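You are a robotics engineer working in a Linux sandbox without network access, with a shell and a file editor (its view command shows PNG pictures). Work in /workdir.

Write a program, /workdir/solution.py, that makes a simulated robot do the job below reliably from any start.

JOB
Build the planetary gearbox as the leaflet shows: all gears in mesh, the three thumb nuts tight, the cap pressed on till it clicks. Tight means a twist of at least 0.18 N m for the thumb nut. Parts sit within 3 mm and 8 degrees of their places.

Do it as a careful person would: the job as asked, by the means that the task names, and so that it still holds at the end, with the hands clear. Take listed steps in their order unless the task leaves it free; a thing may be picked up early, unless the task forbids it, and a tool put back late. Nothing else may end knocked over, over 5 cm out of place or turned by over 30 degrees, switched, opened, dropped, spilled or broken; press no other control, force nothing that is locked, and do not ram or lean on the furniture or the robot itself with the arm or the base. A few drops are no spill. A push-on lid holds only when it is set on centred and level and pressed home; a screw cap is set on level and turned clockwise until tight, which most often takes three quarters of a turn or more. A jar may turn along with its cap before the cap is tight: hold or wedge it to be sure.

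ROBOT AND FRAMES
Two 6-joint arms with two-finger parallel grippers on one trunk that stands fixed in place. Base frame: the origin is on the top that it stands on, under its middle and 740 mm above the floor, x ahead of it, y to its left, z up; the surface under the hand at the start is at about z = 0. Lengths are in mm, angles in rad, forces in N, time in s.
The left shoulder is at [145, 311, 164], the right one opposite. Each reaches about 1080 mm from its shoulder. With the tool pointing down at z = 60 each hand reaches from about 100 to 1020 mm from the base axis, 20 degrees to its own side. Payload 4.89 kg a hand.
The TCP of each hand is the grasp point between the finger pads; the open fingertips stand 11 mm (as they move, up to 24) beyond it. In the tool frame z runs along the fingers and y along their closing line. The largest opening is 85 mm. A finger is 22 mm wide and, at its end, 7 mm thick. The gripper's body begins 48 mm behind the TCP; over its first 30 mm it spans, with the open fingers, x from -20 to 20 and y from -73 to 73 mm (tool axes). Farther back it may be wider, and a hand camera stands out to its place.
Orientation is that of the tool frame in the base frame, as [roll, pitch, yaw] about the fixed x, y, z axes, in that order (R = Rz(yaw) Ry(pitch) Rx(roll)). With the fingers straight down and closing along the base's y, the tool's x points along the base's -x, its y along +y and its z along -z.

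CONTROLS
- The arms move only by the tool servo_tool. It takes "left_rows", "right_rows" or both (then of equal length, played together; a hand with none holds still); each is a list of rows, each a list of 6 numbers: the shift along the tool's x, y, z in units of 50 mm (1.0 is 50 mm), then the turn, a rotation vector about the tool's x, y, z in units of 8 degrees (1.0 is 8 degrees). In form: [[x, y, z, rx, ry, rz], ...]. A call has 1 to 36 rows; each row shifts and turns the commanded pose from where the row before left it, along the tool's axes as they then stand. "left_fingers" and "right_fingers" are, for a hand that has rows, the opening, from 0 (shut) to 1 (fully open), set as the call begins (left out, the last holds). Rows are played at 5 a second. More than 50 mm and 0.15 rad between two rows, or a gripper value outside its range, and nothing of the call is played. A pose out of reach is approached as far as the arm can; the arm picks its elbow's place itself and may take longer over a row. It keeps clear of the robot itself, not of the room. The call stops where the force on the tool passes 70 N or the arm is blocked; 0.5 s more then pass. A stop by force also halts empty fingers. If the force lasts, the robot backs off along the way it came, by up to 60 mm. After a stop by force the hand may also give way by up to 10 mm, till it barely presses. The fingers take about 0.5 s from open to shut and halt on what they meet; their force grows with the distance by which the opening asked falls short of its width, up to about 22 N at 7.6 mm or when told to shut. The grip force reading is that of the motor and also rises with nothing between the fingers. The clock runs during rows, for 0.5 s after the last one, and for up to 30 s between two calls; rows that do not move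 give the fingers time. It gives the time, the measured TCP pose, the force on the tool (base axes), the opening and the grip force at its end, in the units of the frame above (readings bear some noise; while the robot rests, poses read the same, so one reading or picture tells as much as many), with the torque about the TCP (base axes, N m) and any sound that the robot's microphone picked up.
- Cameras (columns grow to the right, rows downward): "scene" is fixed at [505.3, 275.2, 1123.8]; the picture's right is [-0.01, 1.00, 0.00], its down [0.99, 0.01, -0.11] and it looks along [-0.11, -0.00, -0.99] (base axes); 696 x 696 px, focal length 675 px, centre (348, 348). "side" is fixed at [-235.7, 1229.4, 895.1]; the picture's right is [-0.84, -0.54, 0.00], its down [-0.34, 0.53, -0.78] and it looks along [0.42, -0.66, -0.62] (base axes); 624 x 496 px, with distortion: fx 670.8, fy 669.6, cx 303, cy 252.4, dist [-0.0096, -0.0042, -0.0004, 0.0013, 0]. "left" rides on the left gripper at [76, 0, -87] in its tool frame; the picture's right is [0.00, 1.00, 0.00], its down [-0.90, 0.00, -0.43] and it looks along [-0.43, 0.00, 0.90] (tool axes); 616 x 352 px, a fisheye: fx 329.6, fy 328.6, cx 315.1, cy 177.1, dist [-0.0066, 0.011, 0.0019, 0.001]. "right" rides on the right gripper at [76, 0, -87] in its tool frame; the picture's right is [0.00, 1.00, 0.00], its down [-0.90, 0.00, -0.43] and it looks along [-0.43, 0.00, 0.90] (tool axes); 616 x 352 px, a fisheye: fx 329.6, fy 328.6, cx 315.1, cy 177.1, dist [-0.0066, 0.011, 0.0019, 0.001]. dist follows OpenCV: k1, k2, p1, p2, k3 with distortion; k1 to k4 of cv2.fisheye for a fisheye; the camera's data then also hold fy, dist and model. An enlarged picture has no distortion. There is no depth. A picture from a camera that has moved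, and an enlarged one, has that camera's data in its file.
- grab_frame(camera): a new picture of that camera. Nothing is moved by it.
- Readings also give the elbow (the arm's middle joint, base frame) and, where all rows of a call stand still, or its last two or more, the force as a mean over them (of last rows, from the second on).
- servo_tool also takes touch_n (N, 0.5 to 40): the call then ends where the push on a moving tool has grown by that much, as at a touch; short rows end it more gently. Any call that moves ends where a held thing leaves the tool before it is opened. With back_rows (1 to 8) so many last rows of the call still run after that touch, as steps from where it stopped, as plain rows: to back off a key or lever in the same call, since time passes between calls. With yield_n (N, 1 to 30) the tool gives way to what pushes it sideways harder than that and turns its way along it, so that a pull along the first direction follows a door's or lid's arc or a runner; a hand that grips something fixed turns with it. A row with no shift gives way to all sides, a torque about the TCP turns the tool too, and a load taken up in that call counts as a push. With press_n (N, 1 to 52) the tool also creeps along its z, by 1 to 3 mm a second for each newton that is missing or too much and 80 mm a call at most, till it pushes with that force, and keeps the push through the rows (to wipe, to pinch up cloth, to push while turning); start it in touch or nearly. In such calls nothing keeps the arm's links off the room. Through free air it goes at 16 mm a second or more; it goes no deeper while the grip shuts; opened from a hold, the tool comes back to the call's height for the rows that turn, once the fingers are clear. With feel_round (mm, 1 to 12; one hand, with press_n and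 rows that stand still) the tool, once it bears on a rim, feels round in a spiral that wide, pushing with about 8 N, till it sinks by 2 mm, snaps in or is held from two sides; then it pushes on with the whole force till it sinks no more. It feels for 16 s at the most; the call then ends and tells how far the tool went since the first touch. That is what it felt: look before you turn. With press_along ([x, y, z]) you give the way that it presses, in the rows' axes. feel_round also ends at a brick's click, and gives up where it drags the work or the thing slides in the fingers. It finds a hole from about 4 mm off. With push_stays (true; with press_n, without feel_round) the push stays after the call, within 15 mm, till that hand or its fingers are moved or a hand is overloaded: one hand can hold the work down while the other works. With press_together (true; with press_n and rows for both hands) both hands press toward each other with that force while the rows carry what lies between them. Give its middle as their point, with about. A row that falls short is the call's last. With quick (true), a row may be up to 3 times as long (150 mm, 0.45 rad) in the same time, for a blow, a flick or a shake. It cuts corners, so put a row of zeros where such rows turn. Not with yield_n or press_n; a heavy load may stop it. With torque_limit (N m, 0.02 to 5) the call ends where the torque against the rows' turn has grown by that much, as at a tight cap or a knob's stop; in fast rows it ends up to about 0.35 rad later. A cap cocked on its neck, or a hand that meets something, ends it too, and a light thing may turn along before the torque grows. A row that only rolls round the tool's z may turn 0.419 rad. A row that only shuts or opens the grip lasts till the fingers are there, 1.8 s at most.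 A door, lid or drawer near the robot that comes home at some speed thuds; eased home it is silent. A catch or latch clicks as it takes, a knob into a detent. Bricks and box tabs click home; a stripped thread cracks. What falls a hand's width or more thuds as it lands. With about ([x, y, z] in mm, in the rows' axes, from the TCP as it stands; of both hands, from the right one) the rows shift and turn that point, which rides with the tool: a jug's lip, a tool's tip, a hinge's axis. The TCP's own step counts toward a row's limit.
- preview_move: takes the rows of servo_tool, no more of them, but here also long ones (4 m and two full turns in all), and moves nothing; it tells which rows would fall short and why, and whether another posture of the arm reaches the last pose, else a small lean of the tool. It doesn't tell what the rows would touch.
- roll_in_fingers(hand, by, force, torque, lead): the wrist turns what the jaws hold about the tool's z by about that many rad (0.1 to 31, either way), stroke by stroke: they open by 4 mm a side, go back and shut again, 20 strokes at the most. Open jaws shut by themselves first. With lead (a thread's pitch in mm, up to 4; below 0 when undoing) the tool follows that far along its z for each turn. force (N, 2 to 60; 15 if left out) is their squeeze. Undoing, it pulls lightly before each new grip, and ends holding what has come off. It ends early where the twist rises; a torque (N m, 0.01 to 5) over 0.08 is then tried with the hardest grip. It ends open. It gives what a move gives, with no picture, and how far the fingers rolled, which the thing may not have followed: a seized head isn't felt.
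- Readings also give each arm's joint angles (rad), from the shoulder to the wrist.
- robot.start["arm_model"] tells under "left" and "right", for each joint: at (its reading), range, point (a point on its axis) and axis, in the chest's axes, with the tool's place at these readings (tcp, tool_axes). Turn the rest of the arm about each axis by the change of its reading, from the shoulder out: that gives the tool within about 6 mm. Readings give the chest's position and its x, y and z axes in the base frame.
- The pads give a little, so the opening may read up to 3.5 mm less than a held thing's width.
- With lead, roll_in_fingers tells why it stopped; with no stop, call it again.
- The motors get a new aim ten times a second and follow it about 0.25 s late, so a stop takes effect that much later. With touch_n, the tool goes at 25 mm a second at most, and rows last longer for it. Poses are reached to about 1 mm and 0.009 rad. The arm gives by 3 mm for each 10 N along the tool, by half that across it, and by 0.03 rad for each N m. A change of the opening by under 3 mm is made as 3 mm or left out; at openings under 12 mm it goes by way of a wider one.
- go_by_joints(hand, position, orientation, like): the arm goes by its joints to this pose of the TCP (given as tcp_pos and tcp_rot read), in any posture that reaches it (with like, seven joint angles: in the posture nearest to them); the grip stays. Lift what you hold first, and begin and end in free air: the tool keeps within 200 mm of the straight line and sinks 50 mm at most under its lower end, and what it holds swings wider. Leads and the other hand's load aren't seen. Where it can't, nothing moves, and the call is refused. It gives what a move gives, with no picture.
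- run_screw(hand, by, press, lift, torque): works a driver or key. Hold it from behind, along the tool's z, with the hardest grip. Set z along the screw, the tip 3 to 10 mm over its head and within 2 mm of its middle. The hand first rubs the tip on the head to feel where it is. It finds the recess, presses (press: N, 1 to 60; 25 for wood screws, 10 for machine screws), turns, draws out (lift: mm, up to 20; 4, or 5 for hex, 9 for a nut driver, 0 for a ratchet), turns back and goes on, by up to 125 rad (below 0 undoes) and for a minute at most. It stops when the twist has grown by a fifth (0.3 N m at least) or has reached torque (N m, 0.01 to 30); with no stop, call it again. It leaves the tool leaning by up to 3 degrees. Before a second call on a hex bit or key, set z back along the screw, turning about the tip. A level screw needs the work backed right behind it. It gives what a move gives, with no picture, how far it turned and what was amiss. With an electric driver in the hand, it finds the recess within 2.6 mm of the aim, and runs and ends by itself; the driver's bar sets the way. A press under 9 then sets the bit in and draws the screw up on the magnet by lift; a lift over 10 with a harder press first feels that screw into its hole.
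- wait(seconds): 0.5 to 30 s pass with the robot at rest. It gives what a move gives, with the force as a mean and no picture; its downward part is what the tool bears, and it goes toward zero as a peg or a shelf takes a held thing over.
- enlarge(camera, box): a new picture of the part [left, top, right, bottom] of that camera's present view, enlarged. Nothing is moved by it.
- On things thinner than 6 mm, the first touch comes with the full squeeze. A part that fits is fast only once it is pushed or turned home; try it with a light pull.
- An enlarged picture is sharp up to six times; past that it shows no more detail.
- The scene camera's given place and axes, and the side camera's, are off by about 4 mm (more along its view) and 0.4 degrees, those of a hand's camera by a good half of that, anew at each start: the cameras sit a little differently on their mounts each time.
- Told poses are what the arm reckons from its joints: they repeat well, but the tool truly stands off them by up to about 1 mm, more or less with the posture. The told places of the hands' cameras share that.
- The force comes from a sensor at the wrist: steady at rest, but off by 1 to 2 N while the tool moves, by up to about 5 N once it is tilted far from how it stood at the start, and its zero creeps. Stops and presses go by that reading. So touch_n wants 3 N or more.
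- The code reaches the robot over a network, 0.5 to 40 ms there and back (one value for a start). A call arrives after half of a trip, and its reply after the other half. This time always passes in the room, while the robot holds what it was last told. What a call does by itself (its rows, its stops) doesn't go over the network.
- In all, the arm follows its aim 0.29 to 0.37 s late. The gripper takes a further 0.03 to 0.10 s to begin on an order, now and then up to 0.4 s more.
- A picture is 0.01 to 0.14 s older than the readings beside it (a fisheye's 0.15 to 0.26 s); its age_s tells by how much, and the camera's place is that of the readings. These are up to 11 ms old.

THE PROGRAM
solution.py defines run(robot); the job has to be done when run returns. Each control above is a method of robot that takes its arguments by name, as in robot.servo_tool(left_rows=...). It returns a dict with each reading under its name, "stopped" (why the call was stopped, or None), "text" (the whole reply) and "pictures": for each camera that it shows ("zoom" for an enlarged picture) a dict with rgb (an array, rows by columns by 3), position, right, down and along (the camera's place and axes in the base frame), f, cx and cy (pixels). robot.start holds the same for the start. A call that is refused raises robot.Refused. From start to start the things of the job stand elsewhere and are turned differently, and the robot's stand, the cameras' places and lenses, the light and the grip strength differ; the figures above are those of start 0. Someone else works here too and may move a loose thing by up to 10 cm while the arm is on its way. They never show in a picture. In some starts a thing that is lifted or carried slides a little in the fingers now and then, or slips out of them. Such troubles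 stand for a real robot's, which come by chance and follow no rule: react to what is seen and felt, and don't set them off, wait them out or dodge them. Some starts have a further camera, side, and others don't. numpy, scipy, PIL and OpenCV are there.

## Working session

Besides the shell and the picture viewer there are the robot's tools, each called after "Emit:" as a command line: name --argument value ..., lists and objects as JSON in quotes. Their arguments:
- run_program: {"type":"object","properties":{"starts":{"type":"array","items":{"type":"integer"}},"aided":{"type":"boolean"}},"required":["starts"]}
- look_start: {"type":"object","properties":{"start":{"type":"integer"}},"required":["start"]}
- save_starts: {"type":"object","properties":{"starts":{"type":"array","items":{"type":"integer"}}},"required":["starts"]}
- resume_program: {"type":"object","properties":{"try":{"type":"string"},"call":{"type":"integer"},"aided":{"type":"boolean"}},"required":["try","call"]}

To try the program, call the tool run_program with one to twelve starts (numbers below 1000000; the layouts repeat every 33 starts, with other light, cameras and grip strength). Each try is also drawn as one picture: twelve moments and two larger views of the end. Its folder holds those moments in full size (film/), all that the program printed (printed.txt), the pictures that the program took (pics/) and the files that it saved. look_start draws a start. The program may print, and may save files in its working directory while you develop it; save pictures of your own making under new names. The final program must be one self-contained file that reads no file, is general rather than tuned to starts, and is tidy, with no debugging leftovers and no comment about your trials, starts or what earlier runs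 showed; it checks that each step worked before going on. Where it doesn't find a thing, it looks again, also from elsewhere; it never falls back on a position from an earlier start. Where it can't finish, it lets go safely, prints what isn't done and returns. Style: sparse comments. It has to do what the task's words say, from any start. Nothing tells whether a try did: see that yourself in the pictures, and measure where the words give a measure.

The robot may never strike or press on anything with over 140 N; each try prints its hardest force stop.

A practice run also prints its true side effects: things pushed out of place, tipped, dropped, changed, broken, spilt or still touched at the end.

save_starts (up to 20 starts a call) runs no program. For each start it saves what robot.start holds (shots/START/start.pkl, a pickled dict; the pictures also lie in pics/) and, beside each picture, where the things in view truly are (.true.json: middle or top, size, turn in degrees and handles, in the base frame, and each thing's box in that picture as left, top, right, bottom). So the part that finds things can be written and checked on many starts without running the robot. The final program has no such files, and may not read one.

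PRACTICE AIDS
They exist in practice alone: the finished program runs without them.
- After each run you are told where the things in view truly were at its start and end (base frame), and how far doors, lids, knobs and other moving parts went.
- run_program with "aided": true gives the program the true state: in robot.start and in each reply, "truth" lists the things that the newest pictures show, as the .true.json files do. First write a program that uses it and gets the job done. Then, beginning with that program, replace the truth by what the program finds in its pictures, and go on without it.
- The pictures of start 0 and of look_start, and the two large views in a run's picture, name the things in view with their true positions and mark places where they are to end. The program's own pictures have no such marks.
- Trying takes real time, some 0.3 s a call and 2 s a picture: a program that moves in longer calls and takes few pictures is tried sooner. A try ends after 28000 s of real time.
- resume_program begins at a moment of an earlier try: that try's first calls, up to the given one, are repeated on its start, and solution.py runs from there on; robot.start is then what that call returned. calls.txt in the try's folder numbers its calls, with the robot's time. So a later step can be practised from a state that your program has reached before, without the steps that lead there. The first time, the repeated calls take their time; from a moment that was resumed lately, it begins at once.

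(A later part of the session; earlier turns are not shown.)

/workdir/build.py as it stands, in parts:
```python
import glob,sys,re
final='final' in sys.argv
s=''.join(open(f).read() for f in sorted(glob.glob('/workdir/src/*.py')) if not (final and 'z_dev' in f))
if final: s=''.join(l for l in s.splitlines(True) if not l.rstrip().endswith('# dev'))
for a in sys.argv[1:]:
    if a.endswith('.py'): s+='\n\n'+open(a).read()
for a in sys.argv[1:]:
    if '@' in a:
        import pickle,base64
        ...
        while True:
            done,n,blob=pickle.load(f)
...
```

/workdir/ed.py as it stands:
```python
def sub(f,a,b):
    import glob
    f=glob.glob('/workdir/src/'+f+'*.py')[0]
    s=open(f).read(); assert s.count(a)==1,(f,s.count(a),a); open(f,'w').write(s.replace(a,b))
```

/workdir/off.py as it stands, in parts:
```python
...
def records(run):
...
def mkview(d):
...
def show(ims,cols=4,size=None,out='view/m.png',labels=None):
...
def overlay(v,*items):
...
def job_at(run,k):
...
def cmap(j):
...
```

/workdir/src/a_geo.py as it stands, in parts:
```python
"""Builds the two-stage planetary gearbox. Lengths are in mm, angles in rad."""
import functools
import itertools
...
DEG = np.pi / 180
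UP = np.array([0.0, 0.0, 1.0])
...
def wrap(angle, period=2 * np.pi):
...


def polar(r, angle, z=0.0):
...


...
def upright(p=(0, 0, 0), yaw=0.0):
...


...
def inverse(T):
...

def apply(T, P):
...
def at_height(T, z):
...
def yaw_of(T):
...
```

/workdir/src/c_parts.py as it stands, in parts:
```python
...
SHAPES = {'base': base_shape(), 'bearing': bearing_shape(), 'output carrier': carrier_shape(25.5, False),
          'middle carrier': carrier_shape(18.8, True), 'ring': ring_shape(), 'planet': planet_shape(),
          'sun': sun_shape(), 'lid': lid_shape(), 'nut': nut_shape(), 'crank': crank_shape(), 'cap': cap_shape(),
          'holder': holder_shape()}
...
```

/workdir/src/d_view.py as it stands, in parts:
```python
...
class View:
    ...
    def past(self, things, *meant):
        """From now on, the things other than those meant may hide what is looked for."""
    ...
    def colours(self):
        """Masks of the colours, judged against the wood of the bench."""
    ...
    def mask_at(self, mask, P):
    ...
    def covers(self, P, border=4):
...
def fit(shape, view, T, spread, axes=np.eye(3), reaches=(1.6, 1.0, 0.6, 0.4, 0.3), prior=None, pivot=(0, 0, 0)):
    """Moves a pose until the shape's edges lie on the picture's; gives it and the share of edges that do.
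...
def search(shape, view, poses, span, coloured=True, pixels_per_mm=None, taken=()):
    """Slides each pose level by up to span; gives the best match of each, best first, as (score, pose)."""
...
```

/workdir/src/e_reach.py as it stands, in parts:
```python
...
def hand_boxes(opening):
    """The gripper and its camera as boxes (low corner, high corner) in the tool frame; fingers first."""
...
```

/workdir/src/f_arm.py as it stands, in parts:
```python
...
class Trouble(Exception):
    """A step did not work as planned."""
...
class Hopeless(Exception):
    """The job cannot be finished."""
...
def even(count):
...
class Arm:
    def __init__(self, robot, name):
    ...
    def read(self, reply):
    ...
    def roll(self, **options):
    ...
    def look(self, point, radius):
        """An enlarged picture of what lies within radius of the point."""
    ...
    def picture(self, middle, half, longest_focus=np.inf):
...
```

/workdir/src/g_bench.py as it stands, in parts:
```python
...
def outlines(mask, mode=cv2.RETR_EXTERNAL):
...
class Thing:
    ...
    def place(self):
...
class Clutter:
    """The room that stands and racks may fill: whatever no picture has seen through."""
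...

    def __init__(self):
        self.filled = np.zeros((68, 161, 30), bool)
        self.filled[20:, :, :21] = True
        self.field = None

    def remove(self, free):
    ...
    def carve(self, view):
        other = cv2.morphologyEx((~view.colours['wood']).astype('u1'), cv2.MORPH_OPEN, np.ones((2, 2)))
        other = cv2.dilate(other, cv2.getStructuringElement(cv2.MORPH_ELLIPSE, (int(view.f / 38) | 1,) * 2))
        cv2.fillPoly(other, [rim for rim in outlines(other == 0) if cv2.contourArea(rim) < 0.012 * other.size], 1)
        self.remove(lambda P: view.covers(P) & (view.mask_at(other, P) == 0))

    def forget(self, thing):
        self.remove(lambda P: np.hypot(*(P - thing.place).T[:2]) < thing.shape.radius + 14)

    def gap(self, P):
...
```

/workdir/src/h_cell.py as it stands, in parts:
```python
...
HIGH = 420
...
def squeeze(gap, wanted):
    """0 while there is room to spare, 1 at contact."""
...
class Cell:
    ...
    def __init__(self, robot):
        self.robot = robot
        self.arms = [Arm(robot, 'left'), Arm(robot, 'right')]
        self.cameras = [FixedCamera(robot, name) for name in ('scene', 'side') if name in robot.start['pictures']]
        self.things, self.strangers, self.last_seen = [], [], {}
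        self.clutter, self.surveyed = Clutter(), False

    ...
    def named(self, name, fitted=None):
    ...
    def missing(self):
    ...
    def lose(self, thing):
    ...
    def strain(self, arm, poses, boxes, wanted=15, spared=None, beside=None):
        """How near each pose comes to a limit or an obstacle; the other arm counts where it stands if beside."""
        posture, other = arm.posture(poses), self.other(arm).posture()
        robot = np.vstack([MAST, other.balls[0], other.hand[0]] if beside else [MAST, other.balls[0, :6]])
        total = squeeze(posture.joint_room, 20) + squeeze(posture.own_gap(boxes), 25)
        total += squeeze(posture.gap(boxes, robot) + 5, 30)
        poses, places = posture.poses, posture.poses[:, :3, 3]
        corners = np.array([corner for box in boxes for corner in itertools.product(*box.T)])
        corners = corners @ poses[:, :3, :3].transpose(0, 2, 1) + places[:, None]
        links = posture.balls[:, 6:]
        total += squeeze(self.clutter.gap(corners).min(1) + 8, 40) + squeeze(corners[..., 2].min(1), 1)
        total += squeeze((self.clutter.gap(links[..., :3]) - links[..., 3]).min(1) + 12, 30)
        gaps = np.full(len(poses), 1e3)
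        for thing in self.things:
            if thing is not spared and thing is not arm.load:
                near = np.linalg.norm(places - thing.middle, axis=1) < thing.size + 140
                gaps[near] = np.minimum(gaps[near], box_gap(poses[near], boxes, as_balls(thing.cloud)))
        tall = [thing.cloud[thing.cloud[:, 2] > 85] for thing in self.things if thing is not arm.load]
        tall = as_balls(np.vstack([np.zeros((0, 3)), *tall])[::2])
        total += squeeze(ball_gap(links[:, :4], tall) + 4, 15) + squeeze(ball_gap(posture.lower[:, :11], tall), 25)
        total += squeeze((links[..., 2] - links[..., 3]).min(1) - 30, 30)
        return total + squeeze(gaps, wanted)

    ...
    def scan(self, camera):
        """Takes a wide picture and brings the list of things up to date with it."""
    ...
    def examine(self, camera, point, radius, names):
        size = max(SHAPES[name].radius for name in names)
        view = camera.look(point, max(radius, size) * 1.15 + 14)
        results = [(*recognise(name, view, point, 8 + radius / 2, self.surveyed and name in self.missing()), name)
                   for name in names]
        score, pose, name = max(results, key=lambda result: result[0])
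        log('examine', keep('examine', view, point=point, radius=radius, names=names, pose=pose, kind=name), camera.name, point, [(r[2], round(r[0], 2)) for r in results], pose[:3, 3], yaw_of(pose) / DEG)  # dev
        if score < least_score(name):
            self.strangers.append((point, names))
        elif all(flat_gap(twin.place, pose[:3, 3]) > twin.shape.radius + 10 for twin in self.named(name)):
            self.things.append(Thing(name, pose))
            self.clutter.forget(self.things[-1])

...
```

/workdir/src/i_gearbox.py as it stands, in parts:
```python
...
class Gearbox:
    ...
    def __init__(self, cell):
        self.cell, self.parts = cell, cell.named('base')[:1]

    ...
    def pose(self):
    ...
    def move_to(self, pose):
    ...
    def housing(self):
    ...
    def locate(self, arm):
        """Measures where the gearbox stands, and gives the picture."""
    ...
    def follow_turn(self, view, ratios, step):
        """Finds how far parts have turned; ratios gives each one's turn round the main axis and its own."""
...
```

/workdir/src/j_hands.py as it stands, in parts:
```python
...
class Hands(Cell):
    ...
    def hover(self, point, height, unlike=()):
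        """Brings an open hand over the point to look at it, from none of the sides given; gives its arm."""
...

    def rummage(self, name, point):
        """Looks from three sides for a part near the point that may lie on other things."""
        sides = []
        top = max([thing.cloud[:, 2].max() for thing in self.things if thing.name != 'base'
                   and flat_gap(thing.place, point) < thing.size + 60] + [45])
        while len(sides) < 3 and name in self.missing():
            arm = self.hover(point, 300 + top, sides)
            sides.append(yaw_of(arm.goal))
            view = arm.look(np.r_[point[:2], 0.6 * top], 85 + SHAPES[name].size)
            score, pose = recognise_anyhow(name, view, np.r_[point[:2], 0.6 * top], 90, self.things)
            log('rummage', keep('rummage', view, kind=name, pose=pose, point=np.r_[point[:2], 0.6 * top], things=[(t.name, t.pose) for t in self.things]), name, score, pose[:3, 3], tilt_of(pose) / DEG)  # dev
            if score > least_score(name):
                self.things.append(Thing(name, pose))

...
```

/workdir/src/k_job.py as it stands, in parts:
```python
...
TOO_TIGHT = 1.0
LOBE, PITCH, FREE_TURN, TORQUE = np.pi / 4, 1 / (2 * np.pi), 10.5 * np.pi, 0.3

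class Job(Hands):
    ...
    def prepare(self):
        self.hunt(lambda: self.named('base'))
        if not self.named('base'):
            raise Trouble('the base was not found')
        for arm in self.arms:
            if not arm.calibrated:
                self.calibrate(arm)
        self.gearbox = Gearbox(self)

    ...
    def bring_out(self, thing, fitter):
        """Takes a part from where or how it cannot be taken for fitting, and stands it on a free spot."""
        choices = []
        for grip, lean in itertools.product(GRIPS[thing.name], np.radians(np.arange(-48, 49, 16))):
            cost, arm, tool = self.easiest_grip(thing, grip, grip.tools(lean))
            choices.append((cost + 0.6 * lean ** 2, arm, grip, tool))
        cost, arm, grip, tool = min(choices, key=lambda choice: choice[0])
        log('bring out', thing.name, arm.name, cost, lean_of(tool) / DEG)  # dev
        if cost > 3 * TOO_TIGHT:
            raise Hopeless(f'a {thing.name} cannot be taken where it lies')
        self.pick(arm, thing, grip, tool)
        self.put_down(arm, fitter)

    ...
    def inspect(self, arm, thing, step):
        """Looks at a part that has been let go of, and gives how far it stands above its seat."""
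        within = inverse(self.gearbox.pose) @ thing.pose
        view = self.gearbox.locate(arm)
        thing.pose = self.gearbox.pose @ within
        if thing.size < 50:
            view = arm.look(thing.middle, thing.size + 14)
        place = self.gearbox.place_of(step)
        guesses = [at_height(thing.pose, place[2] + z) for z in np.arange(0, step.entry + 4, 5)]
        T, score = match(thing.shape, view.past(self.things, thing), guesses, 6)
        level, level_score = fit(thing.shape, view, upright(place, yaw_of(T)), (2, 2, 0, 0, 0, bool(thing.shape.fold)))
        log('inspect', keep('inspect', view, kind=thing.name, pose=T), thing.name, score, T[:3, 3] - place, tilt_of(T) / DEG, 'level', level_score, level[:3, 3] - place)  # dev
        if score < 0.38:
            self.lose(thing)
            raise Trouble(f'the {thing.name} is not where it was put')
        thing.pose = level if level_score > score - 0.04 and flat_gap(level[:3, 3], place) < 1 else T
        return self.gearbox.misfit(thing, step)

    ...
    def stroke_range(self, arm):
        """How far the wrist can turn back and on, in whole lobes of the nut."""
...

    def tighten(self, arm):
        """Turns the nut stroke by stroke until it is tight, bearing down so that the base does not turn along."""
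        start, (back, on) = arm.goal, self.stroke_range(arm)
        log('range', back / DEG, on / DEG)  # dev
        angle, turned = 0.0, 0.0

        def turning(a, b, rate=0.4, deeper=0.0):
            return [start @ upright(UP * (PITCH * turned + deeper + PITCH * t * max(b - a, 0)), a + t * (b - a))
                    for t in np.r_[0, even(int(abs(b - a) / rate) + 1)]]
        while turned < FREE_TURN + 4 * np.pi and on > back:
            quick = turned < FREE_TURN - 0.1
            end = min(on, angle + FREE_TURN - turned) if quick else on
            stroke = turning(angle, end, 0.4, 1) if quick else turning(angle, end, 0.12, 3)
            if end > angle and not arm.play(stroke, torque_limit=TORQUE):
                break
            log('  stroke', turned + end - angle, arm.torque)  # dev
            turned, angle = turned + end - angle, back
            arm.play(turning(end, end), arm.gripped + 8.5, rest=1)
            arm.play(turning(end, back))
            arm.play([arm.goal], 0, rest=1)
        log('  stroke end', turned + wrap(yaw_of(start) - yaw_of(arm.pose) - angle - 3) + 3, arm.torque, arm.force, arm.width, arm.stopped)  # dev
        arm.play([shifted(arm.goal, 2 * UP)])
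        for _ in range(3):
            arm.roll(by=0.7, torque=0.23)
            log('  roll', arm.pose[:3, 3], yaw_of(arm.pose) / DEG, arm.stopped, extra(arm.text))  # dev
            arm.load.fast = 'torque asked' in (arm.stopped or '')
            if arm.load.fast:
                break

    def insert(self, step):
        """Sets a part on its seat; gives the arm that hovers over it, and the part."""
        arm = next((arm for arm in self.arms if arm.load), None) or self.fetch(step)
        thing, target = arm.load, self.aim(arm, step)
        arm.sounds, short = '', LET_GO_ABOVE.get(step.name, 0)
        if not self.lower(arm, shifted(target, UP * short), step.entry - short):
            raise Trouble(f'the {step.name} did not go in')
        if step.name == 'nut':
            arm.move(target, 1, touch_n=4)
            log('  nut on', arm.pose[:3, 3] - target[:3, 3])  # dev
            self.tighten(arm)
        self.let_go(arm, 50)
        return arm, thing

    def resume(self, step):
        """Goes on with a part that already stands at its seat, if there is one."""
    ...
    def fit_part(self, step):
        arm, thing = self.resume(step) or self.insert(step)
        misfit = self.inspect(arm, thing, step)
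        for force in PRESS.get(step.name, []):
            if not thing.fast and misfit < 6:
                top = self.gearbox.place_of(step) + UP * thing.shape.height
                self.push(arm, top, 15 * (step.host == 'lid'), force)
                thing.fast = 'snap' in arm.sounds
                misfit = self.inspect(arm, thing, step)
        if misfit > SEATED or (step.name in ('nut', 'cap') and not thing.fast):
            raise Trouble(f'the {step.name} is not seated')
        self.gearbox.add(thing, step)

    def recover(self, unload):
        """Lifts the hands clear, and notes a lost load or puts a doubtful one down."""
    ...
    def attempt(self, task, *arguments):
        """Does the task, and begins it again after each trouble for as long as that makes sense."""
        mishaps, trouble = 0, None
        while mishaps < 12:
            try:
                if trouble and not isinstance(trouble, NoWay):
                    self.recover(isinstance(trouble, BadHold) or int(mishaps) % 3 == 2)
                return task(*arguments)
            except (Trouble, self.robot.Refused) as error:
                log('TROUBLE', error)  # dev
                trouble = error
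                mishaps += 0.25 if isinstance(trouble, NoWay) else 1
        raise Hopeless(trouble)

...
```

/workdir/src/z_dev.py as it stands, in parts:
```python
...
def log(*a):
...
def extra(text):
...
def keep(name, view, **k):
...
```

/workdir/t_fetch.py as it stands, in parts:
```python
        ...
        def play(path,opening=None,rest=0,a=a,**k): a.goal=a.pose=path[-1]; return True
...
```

View /workdir/view/m.png

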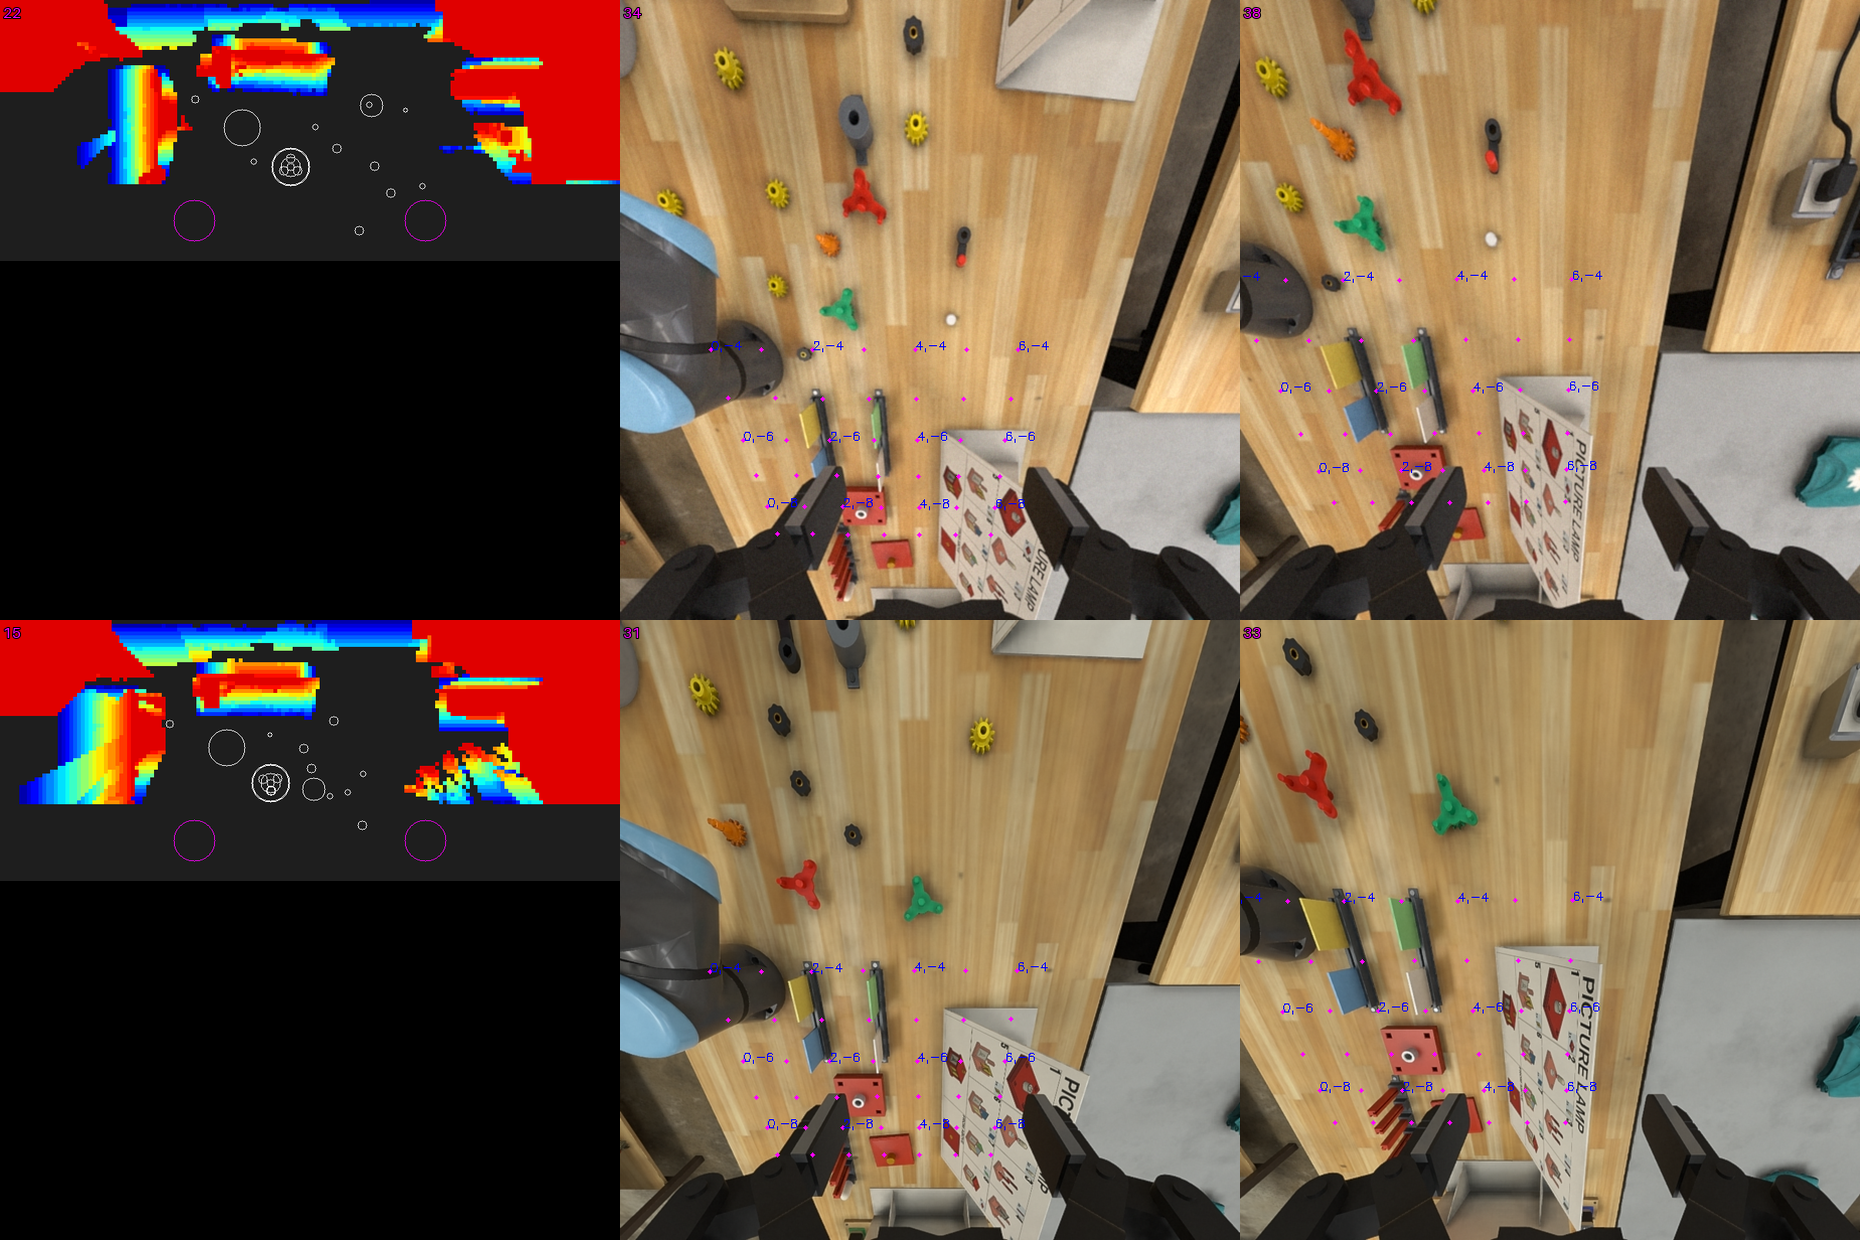

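```bash
cd /workdir && cat > t.py <<'E'
from off import *
ims=[];lab=[]
runs={}
for r in sorted(glob.glob('runs/01[678]_*')): runs[int(r.split('start')[1])]=r[5:]
for s,run in sorted(runs.items()):
    try: j=job_at(run,0)
    except Exception as e: continue
    c=j.clutter=Clutter(); c.filled[12:,:,:2]=True
    for a in j.arms: c.remove(lambda P: np.hypot(*(P-a.foot).T[:2])<100)
    for d in records(run):
        if d['name']=='calib': break
        if d['name'].startswith('wide'): c.carve(mkview(d))
    for t in j.things: c.forget(t)
    im=cmap(j); g=cv2.resize(((c.field[...,0]<=0)&(c.field[...,3]>0)).astype('u1'),None,fx=5,fy=5,interpolation=cv2.INTER_NEAREST)[::-1,::-1]>0
    im[g]=(255,255,255)
    ims.append(im[70:,60:-60]); lab.append(s)
show(ims,4,480,labels=lab)
E
python3 t.py
```

```text
(no output)
```

View /workdir/view/m.png

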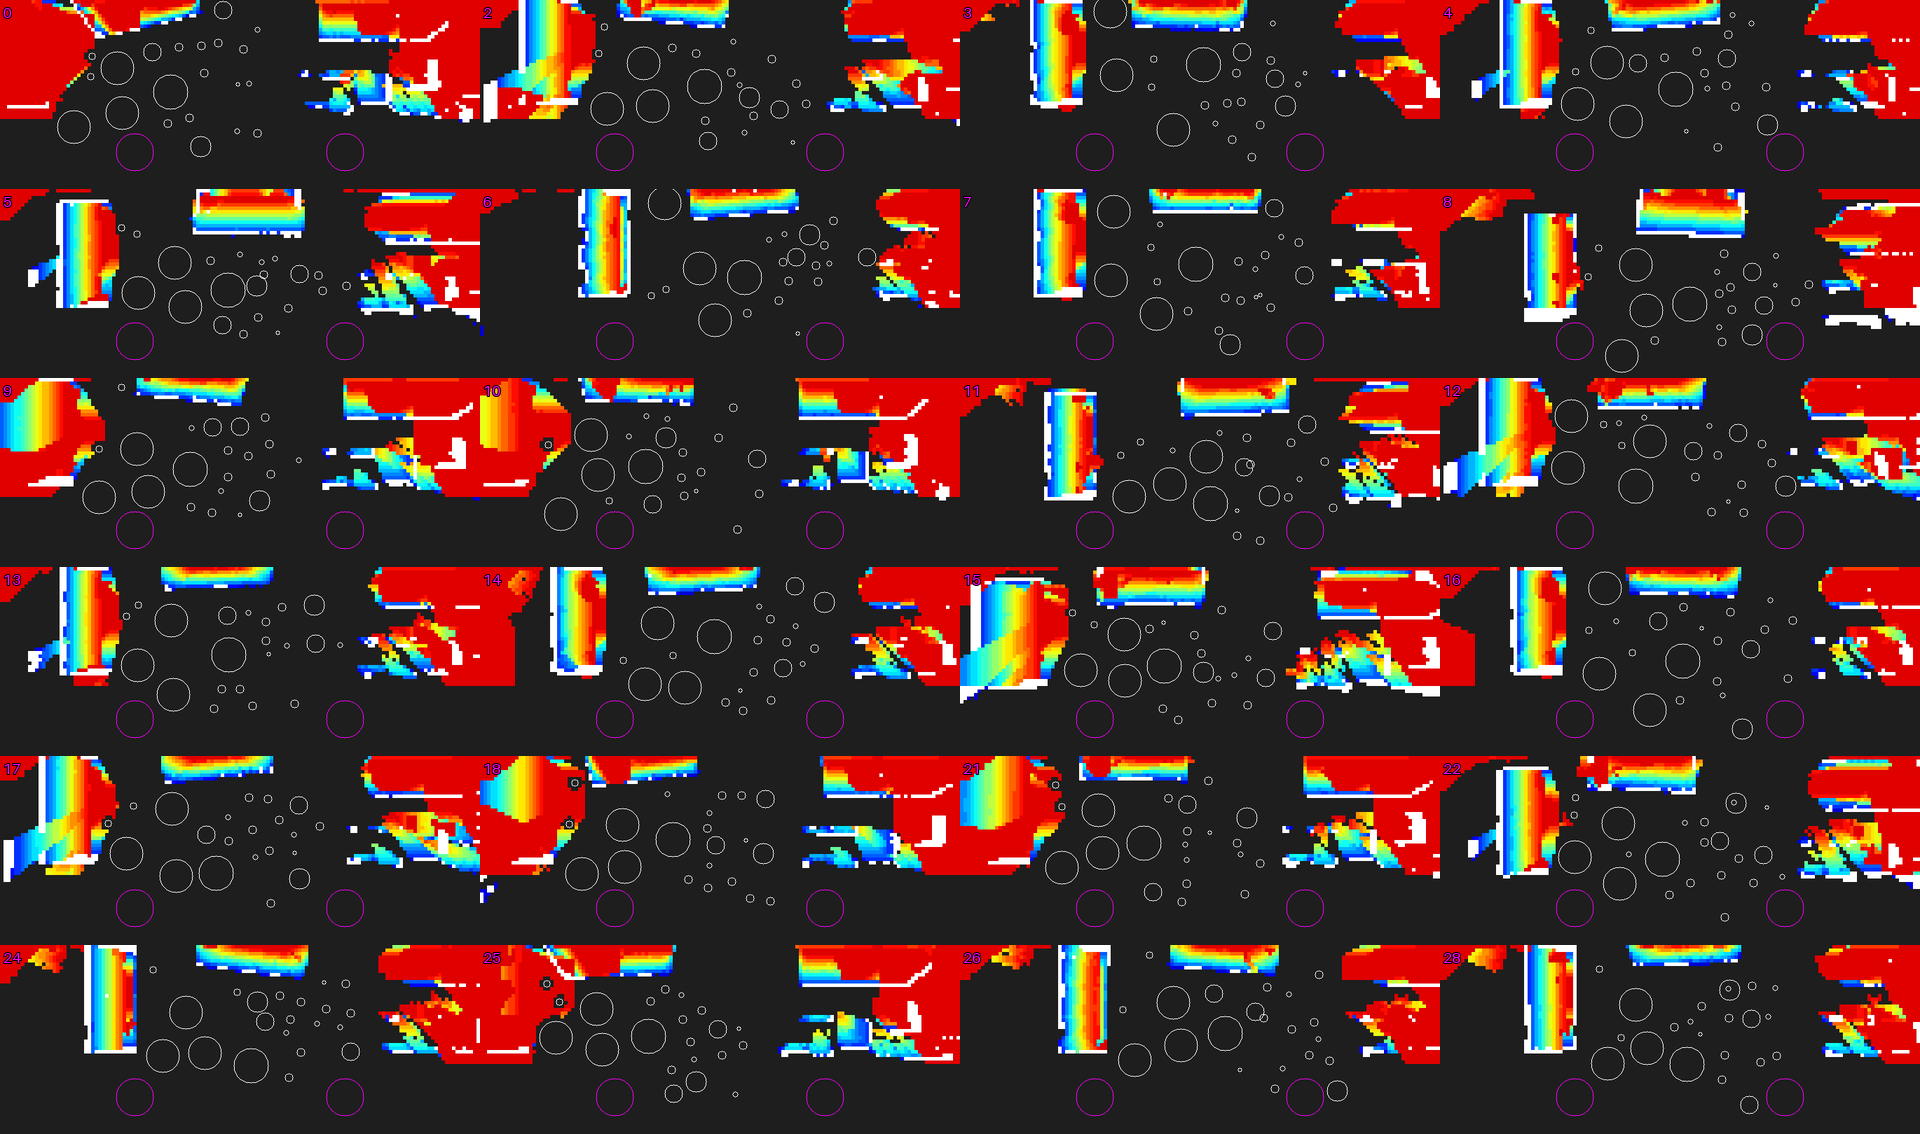

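```bash
cd /workdir && cat > t.py <<'E'
from off import *
def carve(self, view):
    other = cv2.morphologyEx((~view.colours['wood']).astype('u1'), cv2.MORPH_OPEN, np.ones((2, 2)))
    other = cv2.dilate(other, cv2.getStructuringElement(cv2.MORPH_ELLIPSE, (int(view.f / 38) | 1,) * 2))
    cv2.fillPoly(other, [rim for rim in outlines(other == 0) if cv2.contourArea(rim) < 0.012 * other.size], 1)
    clear = cv2.distanceTransform(1 - other, cv2.DIST_L2, 3) / view.f
    self.remove(lambda P: view.covers(P) & (view.mask_at(clear, P) * ((P - view.eye) @ view.axes[2]) > M))
ims=[];lab=[]
runs={}
for r in sorted(glob.glob('runs/01[678]_*')): runs[int(r.split('start')[1])]=r[5:]
for s,run in sorted(runs.items()):
  if s in (0,4,10,12,15,18,22,25):
   for M,allv in ((0,0),(5,0),(5,1)):
    j=job_at(run,0)
    c=j.clutter=Clutter(); c.filled[12:,:,:21]=True
    for a in j.arms: c.remove(lambda P: np.hypot(*(P-a.foot).T[:2])<100)
    for d in records(run):
        if d['name']=='calib' and not allv: break
        if d['name'].startswith('wide'): carve(c,mkview(d))
    for t in j.things: c.forget(t)
    im=cmap(j); g=cv2.resize(((c.field[...,0]<=0)&(c.field[...,6]>0)).astype('u1'),None,fx=5,fy=5,interpolation=cv2.INTER_NEAREST)[::-1,::-1]>0
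    im[g]=(255,255,255)
    ims.append(im[70:,60:-60]); lab.append((s,M,allv))
show(ims,3,560,labels=lab)
E
python3 t.py
```

```text
(no output)
```

View /workdir/view/m.png

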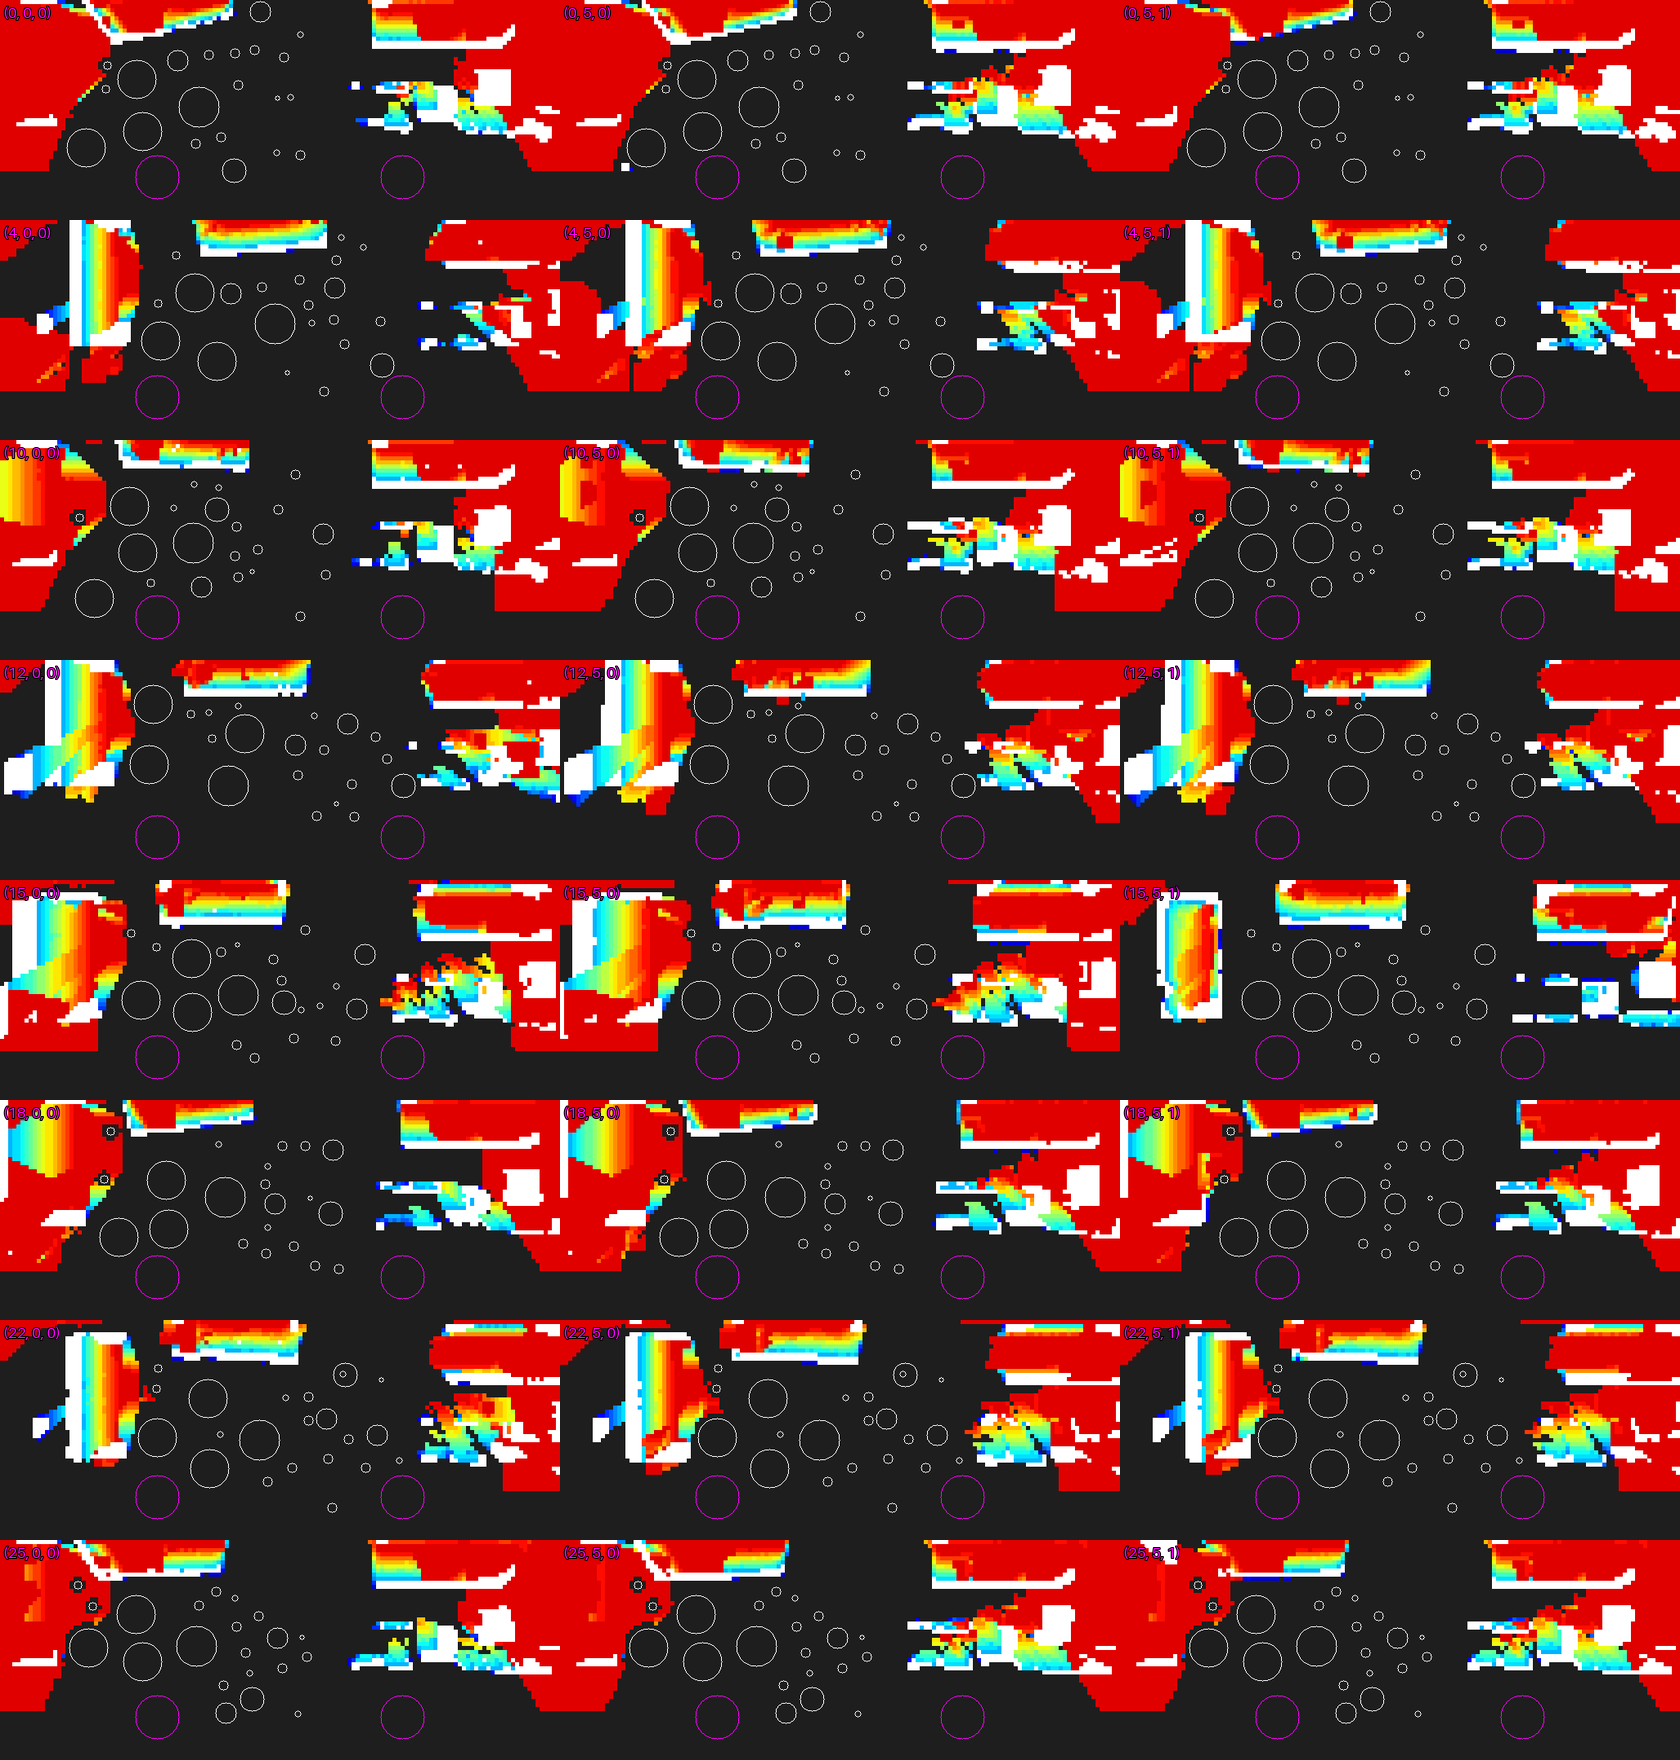

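```bash
cd /workdir
cat > /tmp/e.py <<'E'
from ed import sub
import re,glob
# clutter
sub('g_','''    def __init__(self):
        self.filled = np.zeros((68, 161, 30), bool)
        self.filled[20:, :, :21] = True
        self.field = None
''','''    def __init__(self, feet):
        self.filled, self.field = np.zeros((68, 161, 30), bool), None
        self.filled[15:, :, :21] = True
        for foot in feet:
            self.clear(foot, 100)
''')
sub('g_','''        self.remove(lambda P: view.covers(P) & (view.mask_at(other, P) == 0))

    def forget(self, thing):
        self.remove(lambda P: np.hypot(*(P - thing.place).T[:2]) < thing.shape.radius + 14)
''','''        margin = cv2.distanceTransform(1 - other, cv2.DIST_L2, 3) / view.f
        self.remove(lambda P: view.covers(P) & (view.mask_at(margin, P) * ((P - view.eye) @ view.axes[2]) > 5))

    def clear(self, place, radius):
        self.remove(lambda P: np.hypot(*(P - place).T[:2]) < radius)
''')
sub('h_','Clutter(), False','Clutter([arm.foot for arm in self.arms]), False')
sub('h_','''            self.clutter.forget(self.things[-1])''','''            self.clutter.clear(self.things[-1].middle, self.things[-1].size + 18)''')
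sub('h_','''        gaps = np.full(len(poses), 1e3)
''','''        total += squeeze(self.clutter.gap(links[:, :7, :3] * [1, 1, 0]).min(1) - 28, 30)
        gaps = np.full(len(poses), 1e3)
''')
sub('h_','''                self.lose(thing)
        for point''','''                self.lose(thing)
                self.examine(camera, thing.middle, thing.size, [thing.name])
        for point''')
# hands
sub('j_','''            sides.append(yaw_of(arm.goal))
            view =''','''            sides.append(yaw_of(arm.goal))
            self.scan(arm)
            if name not in self.missing():
                break
            view =''')
sub('j_','''    def rummage(self''','''    def look_beyond(self):
        """Looks down from the far side of each part over which the room is not yet known to be free."""
        for thing in sorted(self.things, key=lambda thing: self.clutter.gap(thing.place[None])[0]):
            around = thing.place + polar(100, np.arange(12) * 30 * DEG, 200)
            gaps = self.clutter.gap(around)
            if gaps.min() < 15:
                with contextlib.suppress(NoWay):
                    self.scan(self.hover(around[gaps.argmin()], HIGH))

    def rummage(self''')
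sub('a_','import functools','import contextlib\nimport functools')
# gearbox
sub('i_','''        self.cell, self.parts = cell, cell.named('base')[:1]''','''        self.cell, self.parts, self.lost = cell, cell.named('base')[:1], False''')
# job
sub('k_','''            raise Trouble('the base was not found')
''','''            raise Trouble('the base was not found')
        self.look_beyond()
''')
sub('k_','''            raise Hopeless(f'a {thing.name} cannot be taken where it lies')''','''            self.lose(thing)
            raise Trouble(f'a {thing.name} cannot be taken where it lies')''')
sub('k_','''        within = inverse(self.gearbox.pose) @ thing.pose
        view = self.gearbox.locate(arm)
        thing.pose = self.gearbox.pose @ within
''','''        view = self.gearbox.locate(arm)
''')
sub('k_','''        arm, thing = self.resume(step) or self.insert(step)
''','''        if self.gearbox.lost:
            self.recover(unload=True)
            self.gearbox.locate(self.hover(self.gearbox.pose[:3, 3], HIGH))
        arm, thing = self.resume(step) or self.insert(step)
''')
sub('k_','''                if trouble and not isinstance(trouble, NoWay):
                    self.recover(isinstance(trouble, BadHold) or int(mishaps) % 3 == 2)
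''','''                if trouble and (not isinstance(trouble, NoWay) or mishaps % 1 == 0):
                    self.recover(isinstance(trouble, (BadHold, NoWay)) or int(mishaps) % 3 == 2)
''')
f=glob.glob('src/k_*')[0]; s=open(f).read()
a=s.index('    def tighten('); b=s.index('    def insert(')
s=s[:a]+'''    def run_down(self, arm):
        """Turns the nut stroke by stroke until the twist rises."""
        start, (back, on) = arm.goal, self.stroke_range(arm)
        log('range', back / DEG, on / DEG)  # dev
        angle, turned = 0.0, 0.0

        def turning(a, b, deeper=0.0):
            return [start @ upright(UP * (PITCH * turned + deeper + PITCH * t * max(b - a, 0)), a + t * (b - a))
                    for t in np.r_[0, even(int(abs(b - a) / 0.4) + 1)]]
        while turned < LONGEST_RUN and on > back:
            if on > angle and not arm.play(turning(angle, on, 1), torque_limit=0.11):
                break
            log('  stroke', turned + on - angle, arm.torque)  # dev
            turned, angle = turned + on - angle, back
            arm.play(turning(on, on), arm.gripped + 8.5, rest=1)
            arm.play(turning(on, back))
            arm.play([arm.goal], 0, rest=1)
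        log('  stroke end', turned + wrap(yaw_of(start) - yaw_of(arm.pose) - angle - 3) + 3, arm.torque, arm.force, arm.width, arm.stopped)  # dev
        angle = yaw_of(start) - yaw_of(arm.goal)
        arm.play(turning(angle, angle), arm.gripped + 8.5, rest=1)

    def tighten(self, arm):
        """The firm turns are kept short, since the base may turn along."""
        self.run_down(arm)
        for by, torque in ((0.6, 0.27), (0.25, 0.2)):
            arm.roll(by=by, force=60, torque=torque)
            log('  roll', arm.pose[:3, 3], yaw_of(arm.pose) / DEG, arm.stopped, extra(arm.text))  # dev
        arm.load.fast = 'torque asked' in (arm.stopped or '')

'''+s[b:]
s=s.replace('LOBE, PITCH, FREE_TURN, TORQUE = np.pi / 4, 1 / (2 * np.pi), 10.5 * np.pi, 0.3','LOBE, PITCH, LONGEST_RUN = np.pi / 4, 1 / (2 * np.pi), 15 * np.pi')
open(f,'w').write(s)
E
PYTHONPATH=. python3 /tmp/e.py && python3 build.py && grep " gearbox " runs/018_start14/log.txt | tail -5 | cut -c1-140; for s in 24 21 17 15; do grep -B3 -A4 -m1 "TROUBLE the gearbox" runs/018_start$s/log.txt | grep gearbox | cut -c1-140; done; cat t_fetch.py
```

```text
1914 lines
 2148 TROUBLE the gearbox is not where it was
 2153 gearbox 205 0.05 [400.48  16.67  -0.03] 145.5 moved [ 7.29 -7.86 -1.09]
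 2156 gearbox 206 0.05 [372.85  56.31  -0.  ] 170.17 moved [-20.33  31.79  -1.06]
 2160 gearbox 207 0.0 [393.02  24.91  -0.09] 151.37 moved [-0.17  0.38 -1.15]
 2160 TROUBLE the gearbox is not where it was
 2602 gearbox 192 0.1 [189.21 -46.42  -0.48] 155.83 moved [ 0.14  1.56 -0.98]
 2605 gearbox 193 0.38 [187.81 -20.24   0.38] 137.57 moved [-1.26 27.74 -0.12]
 2609 gearbox 194 0.42 [195.23 -20.5   -0.21] 128.61 moved [ 6.16 27.48 -0.71]
 2609 TROUBLE the gearbox is not where it was
 2617 gearbox 195 0.07 [193.4  -56.    -0.08] 158.32 moved [ 4.33 -8.02 -0.58]
 1993 gearbox 189 0.07 [317.01 225.88   0.16] 165.93 moved [-6.64  1.11 -0.87]
 1997 gearbox 190 0.38 [347.01 238.31   0.12] 154.62 moved [23.35 13.55 -0.92]
 2002 gearbox 191 0.12 [352.56 249.42   0.1 ] 160.43 moved [28.91 24.66 -0.93]
 2002 TROUBLE the gearbox is not where it was
 2506 gearbox 196 0.03 [210.74 138.97   0.19] -128.43 moved [-0.32  8.57 -0.11]
 2508 gearbox 197 0.03 [240.08 132.5   -0.02] -146.62 moved [29.01  2.1  -0.31]
 2512 gearbox 198 0.08 [123.31 199.49   0.05] -146.81 moved [-87.75  69.08  -0.25]
 2512 TROUBLE the gearbox is not where it was
 2544 gearbox 198 0.0 [269.34 151.91   0.  ] -85.13 moved [-4.14  7.2   0.02]
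 2546 gearbox 199 0.05 [271.68 119.1    0.11] -87.83 moved [ -1.8  -25.61   0.12]
 2551 gearbox 200 0.04 [221.83 240.83   0.1 ] -89.0 moved [-51.64  96.13   0.12]
 2551 TROUBLE the gearbox is not where it was
from off import *
import time
def test(run,k):
    j=job_at(run,k); step=STEPS[k]
    def pick(arm,thing,grip,tool):
        T=thing.pose@tool; 
        arm.opening=grip.width+13
        e,p=j.route(arm,shifted(T,70*UP)); print('   pick route',round(e,2),len(p))
        arm.load,arm.hold,arm.gripped,arm.width,arm.opening=thing,inverse(tool),grip.width,grip.width,0; arm.goal=arm.pose=shifted(T,75*UP); thing.pose=arm.pose@arm.hold
    def approach(arm,pose,by,opening=None):
        e,p=j.route(arm,shifted(pose,by*UP)); print('   route',round(e,2),len(p)); arm.goal=arm.pose=pose
    j.pick=pick; j.approach=approach
    for a in j.arms:
        def play(path,opening=None,rest=0,a=a,**k): a.goal=a.pose=path[-1]; return True
        a.play=play
    t=time.time(); print(run,k); j.fetch(step); print('  ',round(time.time()-t,1),'s')
for r,k in (('016_start3',12),('016_start10',0),('016_start2',0),('016_start7',12),('016_start11',10),('016_start9',0)): test(r,k)
```

```bash
cd /workdir && cat > /tmp/e.py <<'E'
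import glob
f=glob.glob('src/i_*')[0]; s=open(f).read()
a=s.index('    def locate('); b=s.index('    def follow_turn(')
s=s[:a]+'''    def locate(self, arm):
        """Measures where the gearbox stands, and gives the picture."""
        for radius, stages in ((84, [(10, 6)]), (210, [(120, 60), (35, 60), (10, 6)])):
            view = arm.look(apply(self.pose, 70 * UP), radius).past(self.cell.things, *self.housing())
            T = level = at_height(self.pose, 0)
            for span, most in stages:
                _, T = search(self, view, [T @ upright(yaw=a * DEG) for a in range(-most, most + 1, 3)], span)[0]
            T, score = max((fit(self, view, T, (2, 2, 0.4, 0, 0, 1.5), pivot=70 * UP) for T in (level, T)),
                           key=lambda result: result[1])
            log('gearbox', keep('gearbox', view, things=[(t.name, t.pose) for t in self.cell.things], pose=T), score, T[:3, 3], yaw_of(T) / DEG, 'moved', T[:3, 3] - self.pose[:3, 3])  # dev
            self.lost = score < 0.42
            if not self.lost:
                self.move_to(T)
                if len(stages) == 1:
                    return view
        raise Trouble('the gearbox is not where it was')

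'''+s[b:]
s=s.replace('''        for radius, stages in ((84, [(10, 6)]), (210, [(120, 60), (35, 60), (10, 6)])):''','''        near, wide = (84, [(10, 6)]), (210, [(120, 60), (35, 60), (10, 6)])
        for radius, stages in (near, wide, near):''')
open(f,'w').write(s)
E
python3 /tmp/e.py; cat > t.py <<'E'
from off import *
ims=[];lab=[]
for s,k,n in ((14,14,207),(24,15,194),(21,14,191),(17,15,198),(15,15,200)):
    j=job_at(f'018_start{s}',k); d=[d for d in records(f'018_start{s}') if d['n']==n][0]; v=mkview(d); g=j.gearbox
    v.screens.append(functools.partial(boxes_hide, hand_boxes(31)[:-1], inverse(v.tool)))
    v.past(j.things,*g.housing()); t=time.time()
    T=at_height(g.pose,0)
    for span,most in [(120, 60), (35, 60), (10, 6)]:
        sc,T=search(g,v,[T @ upright(yaw=a * DEG) for a in range(-most, most + 1, 3)],span)[0]; print('  ',round(sc,2),T[:3,3],yaw_of(T)/DEG)
    T,sc=fit(g,v,T,(2, 2, 0.4, 0, 0, 1.5), pivot=70 * UP); print(s,sc,T[:3,3],yaw_of(T)/DEG,time.time()-t)
    SHAPES['g']=g; ims.append(overlay(v,('g',T))); lab.append(s)
show(ims,3,500,labels=lab)
E
python3 t.py
```

```text
   0.56 [429.15 -68.38   0.  ] -178.17398302066806
   0.6 [414.33 -41.38   0.  ] -172.17398302066806
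   0.64 [420.24 -49.62   0.  ] -175.17398302066806
14 0.6066009691722204 [419.66 -48.6   -0.04] -175.0395074719598 2.6854724884033203
   0.42 [196.45 -20.43   0.  ] 128.34588926438306
   0.55 [190.07 -24.27  -0.  ] 134.34588926438306
   0.58 [191.06 -23.88  -0.  ] 134.34588926438306
24 0.5944123703881091 [191.15 -23.67   0.14] 133.58565425006196 2.790776014328003
   0.52 [351.56 247.98   0.  ] 156.88639982679604
   0.61 [345.32 239.85   0.  ] 156.88639982679604
   0.65 [347.41 242.98   0.  ] 156.88639982679604
21 0.682846145497846 [347.3  242.33   0.18] 157.74112250742846 2.4270410537719727
   0.29 [121.71 199.89   0.  ] -146.18481420949868
   0.48 [136.   184.53   0.  ] -92.1848142094987
   0.56 [133.3  185.42   0.  ] -92.1848142094987
17 0.5483922552807552 [133.76 185.04  -0.45] -91.98173751986292 2.76884388923645
   0.36 [220.5  241.73   0.  ] -93.95602507751376
   0.6 [233.72 217.03   0.  ] -60.956025077513814
   0.64 [235.05 220.92   0.  ] -60.956025077513814
15 0.6394633348901908 [234.73 220.41  -0.32] -61.85816998510352 2.907381534576416
```

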